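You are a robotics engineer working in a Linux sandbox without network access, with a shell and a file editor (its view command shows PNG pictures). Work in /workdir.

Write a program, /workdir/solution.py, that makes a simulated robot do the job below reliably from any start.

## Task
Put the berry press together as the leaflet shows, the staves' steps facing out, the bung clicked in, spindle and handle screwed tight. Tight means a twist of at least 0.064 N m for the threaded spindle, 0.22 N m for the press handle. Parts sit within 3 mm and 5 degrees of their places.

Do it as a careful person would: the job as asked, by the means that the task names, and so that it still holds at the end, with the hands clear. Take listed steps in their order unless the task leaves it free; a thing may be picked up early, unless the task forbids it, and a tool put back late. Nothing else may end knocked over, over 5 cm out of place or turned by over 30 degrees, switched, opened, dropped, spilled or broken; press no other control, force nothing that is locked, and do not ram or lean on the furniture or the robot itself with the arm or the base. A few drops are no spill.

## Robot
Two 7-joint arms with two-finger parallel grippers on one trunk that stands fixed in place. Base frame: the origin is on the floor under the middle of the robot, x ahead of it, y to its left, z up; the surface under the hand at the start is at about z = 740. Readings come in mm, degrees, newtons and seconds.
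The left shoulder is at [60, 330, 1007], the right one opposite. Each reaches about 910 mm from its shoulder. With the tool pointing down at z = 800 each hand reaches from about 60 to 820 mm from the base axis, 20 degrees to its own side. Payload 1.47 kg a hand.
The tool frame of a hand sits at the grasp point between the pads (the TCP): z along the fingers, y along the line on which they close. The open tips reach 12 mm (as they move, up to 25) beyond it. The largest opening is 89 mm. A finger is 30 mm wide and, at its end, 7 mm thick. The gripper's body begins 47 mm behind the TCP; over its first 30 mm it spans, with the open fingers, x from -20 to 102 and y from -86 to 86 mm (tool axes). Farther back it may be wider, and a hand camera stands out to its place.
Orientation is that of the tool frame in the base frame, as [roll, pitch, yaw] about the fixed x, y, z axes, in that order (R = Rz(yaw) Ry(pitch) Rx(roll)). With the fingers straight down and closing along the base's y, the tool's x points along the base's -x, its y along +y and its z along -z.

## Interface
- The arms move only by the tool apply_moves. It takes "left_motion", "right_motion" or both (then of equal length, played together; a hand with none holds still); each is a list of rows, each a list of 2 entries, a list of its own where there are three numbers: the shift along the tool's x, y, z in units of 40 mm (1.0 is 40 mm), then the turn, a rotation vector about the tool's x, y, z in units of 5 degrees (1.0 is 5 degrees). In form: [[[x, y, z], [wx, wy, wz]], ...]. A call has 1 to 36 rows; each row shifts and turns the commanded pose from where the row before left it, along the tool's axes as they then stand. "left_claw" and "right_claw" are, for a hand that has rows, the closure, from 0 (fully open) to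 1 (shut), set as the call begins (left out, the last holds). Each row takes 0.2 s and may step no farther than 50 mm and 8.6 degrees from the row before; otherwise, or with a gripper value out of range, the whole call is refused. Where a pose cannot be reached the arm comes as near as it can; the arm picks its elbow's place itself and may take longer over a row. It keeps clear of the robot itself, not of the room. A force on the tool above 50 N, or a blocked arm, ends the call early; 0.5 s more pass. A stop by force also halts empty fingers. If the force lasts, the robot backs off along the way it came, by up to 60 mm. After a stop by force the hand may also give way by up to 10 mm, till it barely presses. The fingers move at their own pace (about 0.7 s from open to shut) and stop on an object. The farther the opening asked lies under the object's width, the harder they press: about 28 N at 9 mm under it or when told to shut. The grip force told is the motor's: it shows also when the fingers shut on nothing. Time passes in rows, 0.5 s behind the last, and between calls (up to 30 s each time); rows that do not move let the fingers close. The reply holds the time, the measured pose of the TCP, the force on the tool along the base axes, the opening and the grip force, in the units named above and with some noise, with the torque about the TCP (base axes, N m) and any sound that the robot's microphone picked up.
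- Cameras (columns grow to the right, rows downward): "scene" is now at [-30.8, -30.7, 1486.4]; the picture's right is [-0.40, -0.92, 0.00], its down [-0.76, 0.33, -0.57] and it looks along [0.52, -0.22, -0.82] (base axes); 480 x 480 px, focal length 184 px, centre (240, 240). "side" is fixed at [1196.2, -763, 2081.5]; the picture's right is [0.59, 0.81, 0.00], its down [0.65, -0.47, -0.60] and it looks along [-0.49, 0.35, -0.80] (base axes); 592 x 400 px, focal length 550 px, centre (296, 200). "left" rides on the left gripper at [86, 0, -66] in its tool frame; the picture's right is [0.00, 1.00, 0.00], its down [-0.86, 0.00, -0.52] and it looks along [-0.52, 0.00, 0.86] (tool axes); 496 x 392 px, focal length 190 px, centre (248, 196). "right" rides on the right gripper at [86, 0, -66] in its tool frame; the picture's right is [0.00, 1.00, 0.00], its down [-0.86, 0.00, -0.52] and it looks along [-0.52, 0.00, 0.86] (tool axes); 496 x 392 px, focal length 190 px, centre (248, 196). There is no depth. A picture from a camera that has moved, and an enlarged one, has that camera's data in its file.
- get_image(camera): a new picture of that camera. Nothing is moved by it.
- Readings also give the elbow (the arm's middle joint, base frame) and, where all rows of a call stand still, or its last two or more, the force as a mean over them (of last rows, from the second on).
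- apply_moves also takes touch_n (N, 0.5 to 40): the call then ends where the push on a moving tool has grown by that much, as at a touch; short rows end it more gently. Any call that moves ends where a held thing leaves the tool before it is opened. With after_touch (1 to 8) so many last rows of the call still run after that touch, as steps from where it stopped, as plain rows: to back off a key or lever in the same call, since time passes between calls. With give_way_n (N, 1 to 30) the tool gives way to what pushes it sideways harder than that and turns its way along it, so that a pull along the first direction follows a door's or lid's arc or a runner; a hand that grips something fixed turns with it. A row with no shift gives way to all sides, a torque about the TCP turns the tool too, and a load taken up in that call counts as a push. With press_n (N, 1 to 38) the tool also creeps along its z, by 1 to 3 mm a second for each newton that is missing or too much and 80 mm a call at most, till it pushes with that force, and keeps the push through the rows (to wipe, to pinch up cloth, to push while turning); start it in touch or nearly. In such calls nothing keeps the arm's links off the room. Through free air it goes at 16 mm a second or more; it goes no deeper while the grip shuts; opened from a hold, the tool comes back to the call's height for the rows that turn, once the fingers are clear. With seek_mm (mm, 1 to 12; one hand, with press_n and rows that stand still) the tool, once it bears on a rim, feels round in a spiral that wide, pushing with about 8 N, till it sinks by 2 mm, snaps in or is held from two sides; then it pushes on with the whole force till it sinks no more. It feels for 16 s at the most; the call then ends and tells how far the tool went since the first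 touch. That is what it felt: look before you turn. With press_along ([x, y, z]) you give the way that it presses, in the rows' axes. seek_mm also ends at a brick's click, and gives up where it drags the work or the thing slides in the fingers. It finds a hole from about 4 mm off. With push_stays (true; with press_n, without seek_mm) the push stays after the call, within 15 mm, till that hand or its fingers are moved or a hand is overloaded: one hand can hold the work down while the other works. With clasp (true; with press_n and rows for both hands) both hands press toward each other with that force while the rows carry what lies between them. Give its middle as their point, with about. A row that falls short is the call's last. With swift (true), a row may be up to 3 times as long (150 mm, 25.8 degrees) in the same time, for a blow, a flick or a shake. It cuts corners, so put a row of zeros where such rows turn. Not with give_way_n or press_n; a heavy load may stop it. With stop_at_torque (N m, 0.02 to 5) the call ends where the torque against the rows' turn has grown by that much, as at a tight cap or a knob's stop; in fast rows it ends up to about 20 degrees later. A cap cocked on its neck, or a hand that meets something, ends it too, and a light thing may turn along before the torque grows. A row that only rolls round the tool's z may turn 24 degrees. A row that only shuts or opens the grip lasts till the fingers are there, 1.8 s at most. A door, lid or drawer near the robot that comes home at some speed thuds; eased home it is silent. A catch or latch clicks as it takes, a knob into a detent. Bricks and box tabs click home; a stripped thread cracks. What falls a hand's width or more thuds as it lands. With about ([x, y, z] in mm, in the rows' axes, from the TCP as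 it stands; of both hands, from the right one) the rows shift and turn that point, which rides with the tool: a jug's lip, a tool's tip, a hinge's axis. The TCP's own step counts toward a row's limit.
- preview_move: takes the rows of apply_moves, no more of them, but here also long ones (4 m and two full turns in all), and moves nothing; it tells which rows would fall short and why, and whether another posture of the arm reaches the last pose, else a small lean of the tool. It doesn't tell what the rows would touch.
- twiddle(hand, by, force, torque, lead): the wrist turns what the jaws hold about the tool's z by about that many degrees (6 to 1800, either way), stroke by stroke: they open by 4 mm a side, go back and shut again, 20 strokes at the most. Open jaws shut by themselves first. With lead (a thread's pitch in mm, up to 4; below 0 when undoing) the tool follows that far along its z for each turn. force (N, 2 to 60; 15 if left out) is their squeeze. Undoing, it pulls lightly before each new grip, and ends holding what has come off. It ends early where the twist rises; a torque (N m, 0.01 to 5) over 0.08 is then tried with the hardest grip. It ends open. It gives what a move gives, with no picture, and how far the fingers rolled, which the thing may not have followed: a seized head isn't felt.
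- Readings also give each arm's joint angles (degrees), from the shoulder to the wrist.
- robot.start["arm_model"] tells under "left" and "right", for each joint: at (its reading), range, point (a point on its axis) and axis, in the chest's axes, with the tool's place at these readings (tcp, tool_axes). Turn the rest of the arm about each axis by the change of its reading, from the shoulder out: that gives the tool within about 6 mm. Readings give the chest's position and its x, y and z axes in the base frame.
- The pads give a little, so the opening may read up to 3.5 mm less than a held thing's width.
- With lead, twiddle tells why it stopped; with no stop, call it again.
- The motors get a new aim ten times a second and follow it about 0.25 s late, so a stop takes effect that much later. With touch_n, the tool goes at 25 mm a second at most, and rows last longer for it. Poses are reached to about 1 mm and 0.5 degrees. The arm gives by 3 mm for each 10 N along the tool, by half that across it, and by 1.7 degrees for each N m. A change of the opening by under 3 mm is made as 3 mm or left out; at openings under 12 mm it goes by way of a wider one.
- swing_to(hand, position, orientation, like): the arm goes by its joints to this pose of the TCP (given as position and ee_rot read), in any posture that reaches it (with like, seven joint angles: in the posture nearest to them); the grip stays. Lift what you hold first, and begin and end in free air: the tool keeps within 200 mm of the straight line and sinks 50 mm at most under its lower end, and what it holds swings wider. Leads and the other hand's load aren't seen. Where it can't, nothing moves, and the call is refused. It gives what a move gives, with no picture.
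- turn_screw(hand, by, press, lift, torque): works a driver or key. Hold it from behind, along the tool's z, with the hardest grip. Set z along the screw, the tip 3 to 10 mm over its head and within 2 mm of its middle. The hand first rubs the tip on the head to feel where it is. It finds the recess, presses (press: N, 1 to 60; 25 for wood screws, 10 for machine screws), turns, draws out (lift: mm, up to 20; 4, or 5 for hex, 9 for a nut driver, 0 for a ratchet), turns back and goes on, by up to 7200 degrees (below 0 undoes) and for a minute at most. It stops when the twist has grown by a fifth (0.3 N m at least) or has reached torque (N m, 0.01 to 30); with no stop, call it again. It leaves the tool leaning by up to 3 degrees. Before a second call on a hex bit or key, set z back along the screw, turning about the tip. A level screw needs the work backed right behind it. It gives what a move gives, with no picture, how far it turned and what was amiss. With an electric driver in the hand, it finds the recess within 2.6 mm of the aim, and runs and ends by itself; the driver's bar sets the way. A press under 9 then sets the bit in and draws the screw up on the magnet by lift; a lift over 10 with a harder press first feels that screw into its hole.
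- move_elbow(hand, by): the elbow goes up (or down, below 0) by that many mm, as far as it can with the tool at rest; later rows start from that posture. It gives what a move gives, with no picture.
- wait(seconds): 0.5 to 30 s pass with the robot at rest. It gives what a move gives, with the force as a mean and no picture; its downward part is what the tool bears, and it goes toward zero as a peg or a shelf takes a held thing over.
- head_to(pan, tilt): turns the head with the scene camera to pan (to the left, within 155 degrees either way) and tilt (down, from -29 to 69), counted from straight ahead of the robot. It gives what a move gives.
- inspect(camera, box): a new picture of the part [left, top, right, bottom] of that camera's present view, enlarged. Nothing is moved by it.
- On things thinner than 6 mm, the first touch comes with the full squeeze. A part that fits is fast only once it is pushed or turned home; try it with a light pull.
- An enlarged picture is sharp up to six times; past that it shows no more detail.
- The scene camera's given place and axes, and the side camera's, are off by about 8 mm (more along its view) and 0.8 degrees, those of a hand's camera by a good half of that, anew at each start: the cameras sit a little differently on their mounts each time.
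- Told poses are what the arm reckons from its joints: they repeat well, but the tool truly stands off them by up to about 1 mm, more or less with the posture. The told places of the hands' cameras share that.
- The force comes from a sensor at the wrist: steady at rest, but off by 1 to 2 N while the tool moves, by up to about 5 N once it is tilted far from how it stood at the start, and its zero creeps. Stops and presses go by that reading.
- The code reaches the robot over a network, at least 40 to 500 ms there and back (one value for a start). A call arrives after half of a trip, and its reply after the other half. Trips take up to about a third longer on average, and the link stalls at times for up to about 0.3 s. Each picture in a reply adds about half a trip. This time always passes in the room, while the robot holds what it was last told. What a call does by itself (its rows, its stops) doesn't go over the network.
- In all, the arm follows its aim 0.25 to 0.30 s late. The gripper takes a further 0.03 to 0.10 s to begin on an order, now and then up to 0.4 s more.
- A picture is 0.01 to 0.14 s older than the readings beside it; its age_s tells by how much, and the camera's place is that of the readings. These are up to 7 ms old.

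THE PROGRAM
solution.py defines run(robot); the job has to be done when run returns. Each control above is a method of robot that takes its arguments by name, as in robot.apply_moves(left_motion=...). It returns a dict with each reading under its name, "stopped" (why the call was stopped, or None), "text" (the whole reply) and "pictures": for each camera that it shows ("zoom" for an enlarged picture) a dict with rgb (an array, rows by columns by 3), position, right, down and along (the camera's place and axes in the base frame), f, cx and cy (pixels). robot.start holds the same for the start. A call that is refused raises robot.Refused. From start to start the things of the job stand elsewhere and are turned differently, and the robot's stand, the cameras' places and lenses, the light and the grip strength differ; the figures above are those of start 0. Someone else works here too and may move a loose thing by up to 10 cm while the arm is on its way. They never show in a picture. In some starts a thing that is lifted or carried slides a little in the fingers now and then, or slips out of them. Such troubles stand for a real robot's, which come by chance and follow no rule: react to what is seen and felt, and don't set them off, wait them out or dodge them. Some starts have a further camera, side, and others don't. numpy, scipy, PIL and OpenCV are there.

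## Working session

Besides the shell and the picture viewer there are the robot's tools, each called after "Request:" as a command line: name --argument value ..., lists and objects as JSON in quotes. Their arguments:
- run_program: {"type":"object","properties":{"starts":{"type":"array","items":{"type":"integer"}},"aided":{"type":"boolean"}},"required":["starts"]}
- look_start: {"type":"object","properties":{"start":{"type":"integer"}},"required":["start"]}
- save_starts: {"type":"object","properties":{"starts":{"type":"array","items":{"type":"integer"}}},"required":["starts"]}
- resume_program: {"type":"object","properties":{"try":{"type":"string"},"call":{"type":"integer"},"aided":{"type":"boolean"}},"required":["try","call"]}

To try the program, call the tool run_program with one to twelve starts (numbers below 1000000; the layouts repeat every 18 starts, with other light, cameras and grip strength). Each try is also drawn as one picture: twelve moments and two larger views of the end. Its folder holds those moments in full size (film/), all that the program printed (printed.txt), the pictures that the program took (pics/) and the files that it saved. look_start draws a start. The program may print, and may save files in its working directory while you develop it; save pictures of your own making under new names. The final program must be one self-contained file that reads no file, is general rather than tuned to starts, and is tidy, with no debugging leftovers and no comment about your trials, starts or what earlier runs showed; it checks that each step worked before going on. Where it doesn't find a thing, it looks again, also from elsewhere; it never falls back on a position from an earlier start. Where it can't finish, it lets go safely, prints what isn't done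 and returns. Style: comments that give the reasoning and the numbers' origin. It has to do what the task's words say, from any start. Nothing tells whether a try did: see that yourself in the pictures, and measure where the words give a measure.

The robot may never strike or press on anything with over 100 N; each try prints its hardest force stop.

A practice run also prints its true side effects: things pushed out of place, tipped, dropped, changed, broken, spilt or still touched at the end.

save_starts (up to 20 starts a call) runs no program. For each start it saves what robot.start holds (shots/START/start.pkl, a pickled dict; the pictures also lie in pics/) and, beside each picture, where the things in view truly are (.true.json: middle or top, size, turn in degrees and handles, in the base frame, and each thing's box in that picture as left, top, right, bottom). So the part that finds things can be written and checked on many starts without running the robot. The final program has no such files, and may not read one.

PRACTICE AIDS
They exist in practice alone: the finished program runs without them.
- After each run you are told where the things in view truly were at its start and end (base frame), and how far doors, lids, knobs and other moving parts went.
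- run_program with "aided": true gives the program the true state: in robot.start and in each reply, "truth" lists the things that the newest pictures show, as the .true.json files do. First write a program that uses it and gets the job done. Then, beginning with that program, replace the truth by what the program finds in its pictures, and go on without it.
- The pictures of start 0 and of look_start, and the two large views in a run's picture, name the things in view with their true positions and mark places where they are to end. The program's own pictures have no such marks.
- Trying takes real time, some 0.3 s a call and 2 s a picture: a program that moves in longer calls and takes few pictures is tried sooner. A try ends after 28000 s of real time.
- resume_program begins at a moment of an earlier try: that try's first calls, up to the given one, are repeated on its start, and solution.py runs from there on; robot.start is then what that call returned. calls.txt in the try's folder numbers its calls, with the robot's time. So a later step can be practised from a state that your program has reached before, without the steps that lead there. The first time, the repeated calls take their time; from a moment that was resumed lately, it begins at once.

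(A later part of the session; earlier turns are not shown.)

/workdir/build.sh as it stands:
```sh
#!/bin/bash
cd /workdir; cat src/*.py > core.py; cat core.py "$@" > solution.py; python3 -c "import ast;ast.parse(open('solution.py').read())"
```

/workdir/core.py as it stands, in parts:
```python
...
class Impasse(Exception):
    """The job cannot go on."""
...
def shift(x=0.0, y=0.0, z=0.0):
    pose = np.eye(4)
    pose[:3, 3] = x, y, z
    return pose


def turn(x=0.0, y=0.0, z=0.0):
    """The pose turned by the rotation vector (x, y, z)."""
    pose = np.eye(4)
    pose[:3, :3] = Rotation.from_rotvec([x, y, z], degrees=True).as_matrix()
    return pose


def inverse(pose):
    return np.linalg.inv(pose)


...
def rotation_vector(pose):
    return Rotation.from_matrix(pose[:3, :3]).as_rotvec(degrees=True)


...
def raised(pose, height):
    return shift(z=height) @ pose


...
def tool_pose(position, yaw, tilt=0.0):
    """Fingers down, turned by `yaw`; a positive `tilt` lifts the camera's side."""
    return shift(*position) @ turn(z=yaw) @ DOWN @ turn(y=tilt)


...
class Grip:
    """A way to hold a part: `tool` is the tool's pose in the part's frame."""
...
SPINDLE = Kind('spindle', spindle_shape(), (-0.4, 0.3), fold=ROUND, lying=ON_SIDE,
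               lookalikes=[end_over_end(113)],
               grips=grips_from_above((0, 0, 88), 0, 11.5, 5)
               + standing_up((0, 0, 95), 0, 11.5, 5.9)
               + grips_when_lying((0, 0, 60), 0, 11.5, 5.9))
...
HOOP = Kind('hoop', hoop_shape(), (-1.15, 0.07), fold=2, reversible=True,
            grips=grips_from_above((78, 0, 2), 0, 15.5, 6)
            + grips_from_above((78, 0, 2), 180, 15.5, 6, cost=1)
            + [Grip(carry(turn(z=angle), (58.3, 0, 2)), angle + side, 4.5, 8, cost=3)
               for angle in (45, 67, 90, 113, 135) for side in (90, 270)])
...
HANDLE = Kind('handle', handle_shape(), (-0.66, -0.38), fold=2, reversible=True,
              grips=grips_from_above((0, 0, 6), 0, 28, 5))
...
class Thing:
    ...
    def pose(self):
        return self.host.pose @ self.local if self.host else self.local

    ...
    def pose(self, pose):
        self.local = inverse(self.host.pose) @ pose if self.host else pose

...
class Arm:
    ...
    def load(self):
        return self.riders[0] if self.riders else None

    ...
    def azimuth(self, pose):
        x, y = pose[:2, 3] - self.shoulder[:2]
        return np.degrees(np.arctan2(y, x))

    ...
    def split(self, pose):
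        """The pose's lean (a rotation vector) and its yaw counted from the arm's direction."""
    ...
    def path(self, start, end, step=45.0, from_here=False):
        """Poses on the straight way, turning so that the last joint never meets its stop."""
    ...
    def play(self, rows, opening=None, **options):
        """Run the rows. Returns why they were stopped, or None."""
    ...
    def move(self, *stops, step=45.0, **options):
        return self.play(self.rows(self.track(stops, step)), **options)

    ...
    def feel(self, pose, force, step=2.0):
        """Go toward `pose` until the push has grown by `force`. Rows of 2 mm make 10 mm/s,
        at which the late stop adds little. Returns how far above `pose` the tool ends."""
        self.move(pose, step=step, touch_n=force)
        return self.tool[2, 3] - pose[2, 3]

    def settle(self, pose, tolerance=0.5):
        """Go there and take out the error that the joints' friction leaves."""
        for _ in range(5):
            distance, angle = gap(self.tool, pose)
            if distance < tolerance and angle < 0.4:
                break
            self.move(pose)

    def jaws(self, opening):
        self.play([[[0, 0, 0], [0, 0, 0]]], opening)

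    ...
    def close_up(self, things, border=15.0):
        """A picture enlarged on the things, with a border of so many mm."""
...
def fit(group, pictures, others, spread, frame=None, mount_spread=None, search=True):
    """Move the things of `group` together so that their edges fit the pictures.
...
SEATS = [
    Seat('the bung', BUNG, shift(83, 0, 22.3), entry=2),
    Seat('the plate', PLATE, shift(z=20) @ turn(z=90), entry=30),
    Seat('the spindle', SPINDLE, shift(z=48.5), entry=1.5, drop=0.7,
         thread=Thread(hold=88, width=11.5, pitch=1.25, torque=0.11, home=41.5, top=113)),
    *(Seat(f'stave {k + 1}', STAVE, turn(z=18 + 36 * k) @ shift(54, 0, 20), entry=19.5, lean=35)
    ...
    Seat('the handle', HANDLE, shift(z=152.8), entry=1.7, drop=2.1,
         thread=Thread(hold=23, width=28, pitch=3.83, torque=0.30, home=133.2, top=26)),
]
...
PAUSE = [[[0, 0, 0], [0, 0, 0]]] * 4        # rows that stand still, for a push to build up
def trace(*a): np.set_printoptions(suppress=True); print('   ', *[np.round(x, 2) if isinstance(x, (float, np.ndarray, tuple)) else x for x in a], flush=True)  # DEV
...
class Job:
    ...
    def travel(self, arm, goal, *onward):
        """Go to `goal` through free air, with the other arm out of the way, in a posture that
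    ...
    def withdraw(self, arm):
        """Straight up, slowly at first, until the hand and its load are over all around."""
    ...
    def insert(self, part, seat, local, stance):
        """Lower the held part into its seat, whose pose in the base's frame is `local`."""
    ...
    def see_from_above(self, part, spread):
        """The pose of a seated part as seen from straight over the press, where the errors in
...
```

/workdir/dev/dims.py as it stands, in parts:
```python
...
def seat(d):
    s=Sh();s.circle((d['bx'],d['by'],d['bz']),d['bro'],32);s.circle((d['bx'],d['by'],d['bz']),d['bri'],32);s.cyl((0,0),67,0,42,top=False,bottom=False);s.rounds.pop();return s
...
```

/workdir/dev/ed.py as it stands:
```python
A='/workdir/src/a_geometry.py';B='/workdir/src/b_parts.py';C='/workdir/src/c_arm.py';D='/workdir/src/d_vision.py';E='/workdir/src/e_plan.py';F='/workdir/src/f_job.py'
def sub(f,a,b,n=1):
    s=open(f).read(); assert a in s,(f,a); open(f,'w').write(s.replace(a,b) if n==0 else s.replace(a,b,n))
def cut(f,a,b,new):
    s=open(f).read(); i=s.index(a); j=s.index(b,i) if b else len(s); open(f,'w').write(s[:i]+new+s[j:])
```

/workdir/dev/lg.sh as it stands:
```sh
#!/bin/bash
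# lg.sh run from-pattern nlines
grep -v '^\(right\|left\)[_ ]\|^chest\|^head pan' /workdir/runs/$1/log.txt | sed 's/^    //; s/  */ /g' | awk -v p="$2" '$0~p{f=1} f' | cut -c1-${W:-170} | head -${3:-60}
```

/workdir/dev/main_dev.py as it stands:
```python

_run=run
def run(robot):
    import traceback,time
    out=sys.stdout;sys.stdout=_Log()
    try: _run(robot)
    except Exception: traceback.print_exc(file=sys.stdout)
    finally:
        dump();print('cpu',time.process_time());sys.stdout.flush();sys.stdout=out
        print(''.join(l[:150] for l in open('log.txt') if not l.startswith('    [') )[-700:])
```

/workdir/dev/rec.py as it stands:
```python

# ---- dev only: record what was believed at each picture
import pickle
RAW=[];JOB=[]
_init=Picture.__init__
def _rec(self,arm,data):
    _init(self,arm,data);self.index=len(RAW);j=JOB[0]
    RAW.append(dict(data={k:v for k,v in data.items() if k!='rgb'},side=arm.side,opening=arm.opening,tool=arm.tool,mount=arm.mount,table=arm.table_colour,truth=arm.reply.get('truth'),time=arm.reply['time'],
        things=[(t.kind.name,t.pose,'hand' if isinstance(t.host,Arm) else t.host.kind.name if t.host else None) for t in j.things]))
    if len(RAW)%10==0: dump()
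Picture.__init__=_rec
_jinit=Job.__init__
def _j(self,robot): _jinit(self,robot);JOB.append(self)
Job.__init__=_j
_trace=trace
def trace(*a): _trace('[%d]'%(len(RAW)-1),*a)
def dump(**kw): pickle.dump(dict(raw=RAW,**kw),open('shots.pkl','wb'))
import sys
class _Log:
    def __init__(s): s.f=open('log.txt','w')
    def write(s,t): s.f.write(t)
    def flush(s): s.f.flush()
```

Request:
resume_program --try "026_start227" --call 931 --aided true

```text
start 227: the program ran to its end; ended at 1668 s after 107 calls; force stops 0; side effects: none; picture: runs/030_start227/film.png
truly, at the start (base frame, mm): oak stave middle [513.0, 198.0, 798.0], turned 169.0 degrees; oak stave middle [503.0, 145.0, 798.0], turned 169.0 degrees; oak stave middle [492.0, 92.0, 798.0], turned 169.0 degrees; oak stave middle [482.0, 39.0, 798.0], turned 169.0 degrees; oak stave middle [471.0, -14.0, 798.0], turned 169.0 degrees; oak stave middle [562.0, 188.0, 798.0], turned 169.0 degrees; oak stave middle [552.0, 135.0, 798.0], turned 169.0 degrees; oak stave middle [541.0, 82.0, 798.0], turned 169.0 degrees; oak stave middle [531.0, 29.0, 798.0], turned 169.0 degrees; oak stave middle [521.0, -24.0, 798.0], turned 169.0 degrees; steel hoop middle [542.0, -548.0, 748.0], turned 94.0 degrees; pressing plate middle [377.0, -391.0, 757.0], turned -83.0 degrees; spacer block middle [321.0, 72.0, 757.0], turned 71.0 degrees; spacer block middle [493.0, 288.0, 757.0], turned 115.0 degrees; iron pressure washer middle [279.0, -382.0, 745.0], turned -40.0 degrees; threaded spindle middle [329.0, -555.0, 801.0], turned -90.0 degrees
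truly, at the end (base frame, mm): oak stave middle [424.0, -157.0, 812.0], turned 126.0 degrees; oak stave middle [486.0, -157.0, 812.0], turned 54.0 degrees; oak stave middle [506.0, -217.0, 812.0], turned -18.0 degrees; oak stave middle [455.0, -252.0, 813.0], turned -90.0 degrees; oak stave middle [404.0, -217.0, 812.0], turned -161.0 degrees; oak stave middle [404.0, -184.0, 812.0], turned 162.0 degrees; oak stave middle [455.0, -147.0, 812.0], turned 90.0 degrees; oak stave middle [506.0, -184.0, 812.0], turned 18.0 degrees; oak stave middle [486.0, -243.0, 813.0], turned -55.0 degrees; oak stave middle [424.0, -243.0, 813.0], turned -126.0 degrees; steel hoop middle [455.0, -197.0, 849.0], turned -90.0 degrees; pressing plate middle [455.0, -201.0, 777.0], turned 90.0 degrees; spacer block middle [456.0, -199.0, 811.0], turned -1.0 degrees; spacer block middle [455.0, -201.0, 845.0], turned 90.0 degrees; iron pressure washer middle [455.0, -201.0, 867.0], turned 59.0 degrees; threaded spindle middle [455.0, -200.0, 838.0], turned 42.0 degrees
The press is together.
cpu 2.207655681
```

```bash
cd /workdir && W=220 dev/lg.sh 030_start227 "insert" 60; tail -12 runs/030_start227/calls.txt | cut -c1-200; ls runs/030_start227
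```

```text
[2] insert [0. 0.] 1.98 [ 1.2 -0.1 -2.3] [0.41 0.07]
[2] rolled [ 454.8 -200. 922.1] [2.3 2.5 2.3] None
[2] pulled 0.0 [3.2 2.8 0.2] -0.8
[2] pulled 0.0 [ 4.3 3.1 -2. ] -0.8
[2] pulled 0.0 [ 5.3 3.5 -4.2] -0.8
[2] top -0.3 [-0.1 -0.3 1.1]
[2] ready 17.2 [ 454.9 -199.9 938.3] [0.47 0.1 ]
[2] twiddle [ 454.9 -200.1 930.2] ['fingers rolled: 720.0', 'strokes: 6']
[2] top 0.3 [-0.1 -0.2 1.2]
[2] ready 9.4 [ 454.8 -200.4 930.4] [0.33 0. ]
[2] twiddle [ 454.4 -200. 922.2] ['fingers rolled: 720.0', 'strokes: 6']
[2] top 0.1 [ 0.2 -0.4 1.3]
[2] ready 1.3 [ 454.5 -200.2 922.2] [0.41 0.22]
[2] twiddle [ 455.1 -200.1 920.6] ['fingers rolled: 216.0', 'strokes: 4', 'stopped: the twist at the wrist rose to the torque asked for']
[2] top 0.0 [-0.6 -0.5 1.3]
[3] truth [('spacer', 811.0, -1.0), ('spacer', 845.0, 90.0), ('iron p', 867.0, 59.0)]
[3] zero [-6. 1. 3.] [ 0.2 -0.1 0.3]
[3] twist 0.1 21.0 [ 0.3 -0.3 0.3]
[3] twist 0.7 17.0 [-0.1 -0.2 0.5]
[3] twist 1.3 18.0 [-0.1 -0.4 0.6]
[3] twist 1.4 22.0 [-0.1 -0.1 0.6]
[3] twist 2.0 21.0 [-0.1 -0.2 0.3]
[3] twist 2.7 21.0 [-0.1 -0.5 0.5]
[3] twist 2.9 21.0 [-0.2 -0.4 0.6]
[3] twist 3.6 20.0 [-0.3 -0.5 0.6]
[3] twist 5.1 16.0 [-0.2 -0.4 0.4]
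[3] twist 6.6 13.0 [ 0. -0.5 0.7]
[3] twist 8.2 13.0 [-0.2 -0.3 0.5]
[3] twist 9.8 10.0 [ 0. -0.6 0.3]
[3] twist 11.3 5.0 [ 0.1 -0.2 0.3]
[3] twist 12.8 6.0 [0. 0.3 0.1]
[4] truth [('spacer', 811.0, -1.0), ('spacer', 845.0, 90.0), ('iron p', 867.0, 59.0)]
The press is together.
[4] swung [1.9, -37.2, -26.8, 125.9, -15.9, 88.5, -69.3] None
cpu 2.207655681
1027 1656.7 s apply_moves
1028 1657.9 s apply_moves
1029 1659.1 s apply_moves
1030 1660.1 s apply_moves
1031 1661.1 s apply_moves
1032 1661.2 s get_image
1033 1661.3 s preview_move
1034 1662.5 s apply_moves
1035 1663.3 s apply_moves
1036 1663.4 s preview_move
1037 1666.8 s apply_moves
1038 1668.2 s swing_to
calls.txt
film
film.png
log.txt
pics
printed.txt
shots.pkl
solution.py
```

```bash
cd /workdir && cat > dev/t_sp.py <<'EOF'
import pickle,sys,glob
for run in sys.argv[1:]:
    R=pickle.load(open(run+'/shots.pkl','rb'))['raw'];last=None;out=[]
    for i,r in enumerate(R):
        for t in r['truth'] or []:
            if 'spindle' in t['name'] and t['centre'][2]<850 and t['centre'][2]>830:
                v=(t['centre'][2],t['yaw'])
                if v!=last: out.append((i,v));last=v
    print(run[-12:],out[-5:],len(R))
EOF
python3 dev/t_sp.py runs/030_start227 runs/026_start227 runs/026_start216 runs/026_start217; grep -l crack runs/*/log.txt runs/*/printed.txt; cat runs/030_start227/printed.txt | tail -5; python3 - <<'EOF'
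import pickle
R=pickle.load(open('/workdir/runs/030_start227/shots.pkl','rb'))['raw']
print([t for t in R[-1]['truth'] if 'spindle' in t['name'] or 'washer' in t['name']])
EOF
```

```text
030_start227 [(0, (838.0, 42.0))] 5
026_start227 [(42, (838.0, 42.0))] 145
026_start216 [(47, (838.0, 30.0))] 138
026_start217 [(41, (838.0, 31.0))] 136
The press is together.
cpu 2.207655681

[{'name': 'iron pressure washer', 'centre': [455.0, -201.0, 867.0], 'size': [42.0, 42.0, 11.0], 'yaw': 59.0, 'tilt': 0, 'foot_top_z': [862.0, 873.0]}, {'name': 'threaded spindle', 'centre': [455.0, -200.0, 838.0], 'size': [12.0, 12.0, 113.0], 'yaw': 42.0, 'tilt': 0, 'foot_top_z': [781.0, 895.0]}]
```

View /workdir/runs/030_start227/film.png

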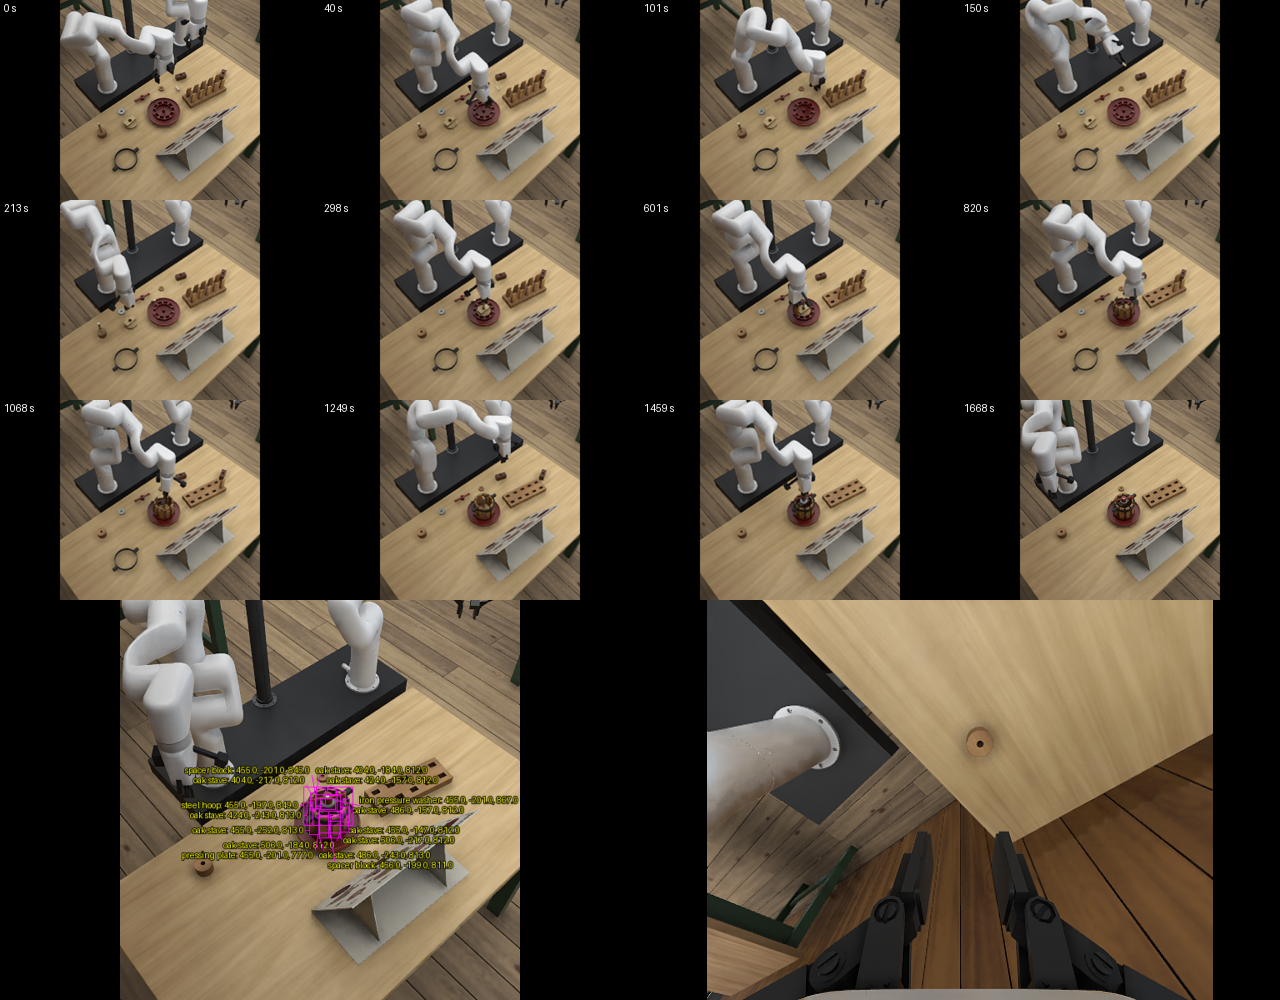

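```bash
cd /workdir && cat > dev/x_torque2.py <<'EOF'
def script(job):
    arm=job.right;h=next(t for t in job.things if t.kind is HANDLE)
    arm.jaws(88.8)
    def look():
        job.see_from_above(next(t for t in job.things if t.kind is HOOP),(2,2,2,1,1,1))
        h.local=shift(z=133.2);pic=arm.close_up([h],15);res=[]
        for a in range(0,180,12):
            h.local=shift(z=133.2)@turn(z=a);res.append((fit([h],[pic],job.things,(2,2,0,0,0,8)),h.local))
        s,h.local=max(res,key=lambda r:r[0]);trace('handle',s,h.local[:3,3],rotation_vector(h.local),[(t['yaw']) for t in job.right.reply['truth'] if 'block' in t['name'] or 'washer' in t['name'] or 'spindle' in t['name']])
    look()
    # clockwise from above: at +x end push toward -y
    opts=[h.pose@turn(z=e)@tool_pose((49,20,10),s)@shift(z=-25) for e in(0,180) for s in(0,180)]
    tool=min(opts,key=arm.strain);arm.jaws(0);job.travel(arm,raised(tool,40));arm.feel(tool,3);arm.settle(tool);arm.play(PAUSE)
    axis=h.pose[:3,3];r=(tool[:3,3]-axis)*(1,1,0);e=h.pose[:3,0]*np.sign(h.pose[:3,0]@r);d=np.cross(e,(0,0,1));f0=arm.force.copy();t0=arm.tool
    for k in range(22):
        arm.play([[((d@arm.tool[:3,:3])*(2 if k<2 else 0.4)/40).tolist(),[0,0,0]]]+PAUSE[:3])
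        f=arm.force-f0;trace('push',(arm.tool[:3,3]-t0[:3,3])@d,-f@d,-f@d*0.049*100,f)
        if -f@d>7.5: break
    arm.move(t0);arm.move(raised(t0,40));arm.jaws(88.8);look()
    del SEATS[:]
    raise Impasse('end of test')
EOF
python3 dev/mkresume.py 030_start227 3 17 dev/x_torque2.py; head -3 runs/030_start227/calls.txt; grep -n "get_image\|inspect" runs/030_start227/calls.txt | tail -6
```

```text
1 0.8 s apply_moves
2 1.8 s apply_moves
3 6.2 s apply_moves
931:931 1416.3 s inspect
934:934 1417.7 s inspect
947:947 1435.4 s inspect
949:949 1436.4 s inspect
1005:1005 1631.9 s get_image
1032:1032 1661.2 s get_imageTraceback (most recent call last):
  File "/workdir/dev/mkresume.py", line 14, in <module>
    j=json.load(open('/workdir/runs/%s/pics/000_%s.json'%(run,s)));state['whole'][s]={k:j[k] for k in('f','cx','cy')}
                ~~~~^^^^^^^^^^^^^^^^^^^^^^^^^^^^^^^^^^^^^^^^^^^^^
FileNotFoundError: [Errno 2] No such file or directory: '/workdir/runs/030_start227/pics/000_left.json'
```

```bash
cd /workdir && cp runs/026_start227/pics/000_left.json runs/026_start227/pics/000_right.json /tmp/ && sed "s#'/workdir/runs/%s/pics/000_%s.json'%(run,s)#'/tmp/000_%s.json'%s#" dev/mkresume.py > /tmp/mkr.py && python3 /tmp/mkr.py 030_start227 3 17 dev/x_torque2.py
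```

```text
resume try 030_start227 call 18
```

Request:
resume_program --try "030_start227" --call 1005 --aided true

```text
start 227: the program ran to its end; ended at 1667 s after 30 calls; force stops 0; side effects: none; picture: runs/031_start227/film.png
truly, at the start (base frame, mm): oak stave middle [513.0, 198.0, 798.0], turned 169.0 degrees; oak stave middle [503.0, 145.0, 798.0], turned 169.0 degrees; oak stave middle [492.0, 92.0, 798.0], turned 169.0 degrees; oak stave middle [482.0, 39.0, 798.0], turned 169.0 degrees; oak stave middle [471.0, -14.0, 798.0], turned 169.0 degrees; oak stave middle [562.0, 188.0, 798.0], turned 169.0 degrees; oak stave middle [552.0, 135.0, 798.0], turned 169.0 degrees; oak stave middle [541.0, 82.0, 798.0], turned 169.0 degrees; oak stave middle [531.0, 29.0, 798.0], turned 169.0 degrees; oak stave middle [521.0, -24.0, 798.0], turned 169.0 degrees; steel hoop middle [542.0, -548.0, 748.0], turned 94.0 degrees; pressing plate middle [377.0, -391.0, 757.0], turned -83.0 degrees; spacer block middle [321.0, 72.0, 757.0], turned 71.0 degrees; spacer block middle [493.0, 288.0, 757.0], turned 115.0 degrees; iron pressure washer middle [279.0, -382.0, 745.0], turned -40.0 degrees; threaded spindle middle [329.0, -555.0, 801.0], turned -90.0 degrees
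truly, at the end (base frame, mm): oak stave middle [424.0, -157.0, 812.0], turned 126.0 degrees; oak stave middle [486.0, -157.0, 812.0], turned 54.0 degrees; oak stave middle [506.0, -217.0, 812.0], turned -18.0 degrees; oak stave middle [455.0, -252.0, 813.0], turned -90.0 degrees; oak stave middle [404.0, -217.0, 812.0], turned -161.0 degrees; oak stave middle [404.0, -184.0, 812.0], turned 162.0 degrees; oak stave middle [455.0, -147.0, 812.0], turned 90.0 degrees; oak stave middle [506.0, -184.0, 812.0], turned 18.0 degrees; oak stave middle [486.0, -243.0, 813.0], turned -55.0 degrees; oak stave middle [424.0, -242.0, 813.0], turned -126.0 degrees; steel hoop middle [455.0, -197.0, 849.0], turned -90.0 degrees; pressing plate middle [455.0, -201.0, 777.0], turned 90.0 degrees; spacer block middle [456.0, -199.0, 811.0], turned -1.0 degrees; spacer block middle [455.0, -201.0, 845.0], turned 89.0 degrees; iron pressure washer middle [455.0, -201.0, 867.0], turned 58.0 degrees; threaded spindle middle [455.0, -200.0, 838.0], turned 42.0 degrees
Giving up: end of test. Not done: the handle.
cpu 1.618361162
```

```bash
cd /workdir && W=220 dev/lg.sh 031_start227 "" 60
```

```text
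[0] press 0.81 [ 454.87 -200.96 740. ] -0.03
[1] above hoop 0.52 [ 1.02 0.09 -1.79] [-0.2 -0.35 0.19]
[2] handle 0.83 [ 0.11 -0.23 133.2 ] [ 0. 0. 60.04] [-1.0, 90.0, 59.0, 42.0]
[2] push 0.17 2.93 14.35 [ 2.4 -1.7 -1.1]
[2] push 0.57 6.21 30.41 [ 4.8 -4.1 -1.4]
[2] push 0.74 6.32 30.97 [ 4.7 -4.5 -0.5]
[2] push 1.1 8.22 40.27 [ 6.2 -5.7 -0.9]
[3] press 0.85 [ 454.81 -200.82 740. ] 0.07
[4] above hoop 0.6 [ 0.29 2.79 -1.12] [0.69 0.97 0.07]
[5] handle 0.82 [ 0.25 -0.08 133.2 ] [ 0. 0. 58.87] [-1.0, 89.0, 58.0, 42.0]
Giving up: end of test. Not done: the handle.
[5] swung [7.9, -39.2, -30.7, 125.7, -18.8, 89.4, -66.6] None
cpu 1.618361162
```

```bash
cd /workdir && python3 - <<'EOF'
import sys;sys.path.insert(0,'dev')
from ed import *
sub(F,"torque=0.30","torque=0.27")
EOF
cat > dev/x_sptorque.py <<'EOF'

_screw=Job.screw
def _screw2(job,part,seat):
    _screw(job,part,seat);arm=job.right
    if part.kind is not SPINDLE: return
    tips=Grip((0,0,seat.thread.hold),0,seat.thread.width,5)
    tool=tool_pose((part.pose@tips.tool)[:3,3],arm.split(arm.tool)[1]+arm.azimuth(arm.tool))
    arm.jaws(tips.loose);arm.move(tool,step=5);arm.settle(tool);arm.jaws(0);arm.play(PAUSE)
    z=arm.reply['right_torque'][2];t0=arm.tool;out=[]
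    for k in range(5):
        arm.play([[[0,0,0],[0,0,0.1]]]+PAUSE[:2]);out.append((round(rotation_vector(inverse(t0)@arm.tool)[2],1),round(arm.reply['right_torque'][2]-z,2)))
    trace('spindle twist',str([tuple(map(float,o)) for o in out]))
    arm.jaws(tips.loose);job.withdraw(arm)
Job.screw=_screw2
EOF
./build.sh dev/rec.py dev/drops.py dev/x_sptorque.py dev/main_dev.py
```

```text
(no output)
```

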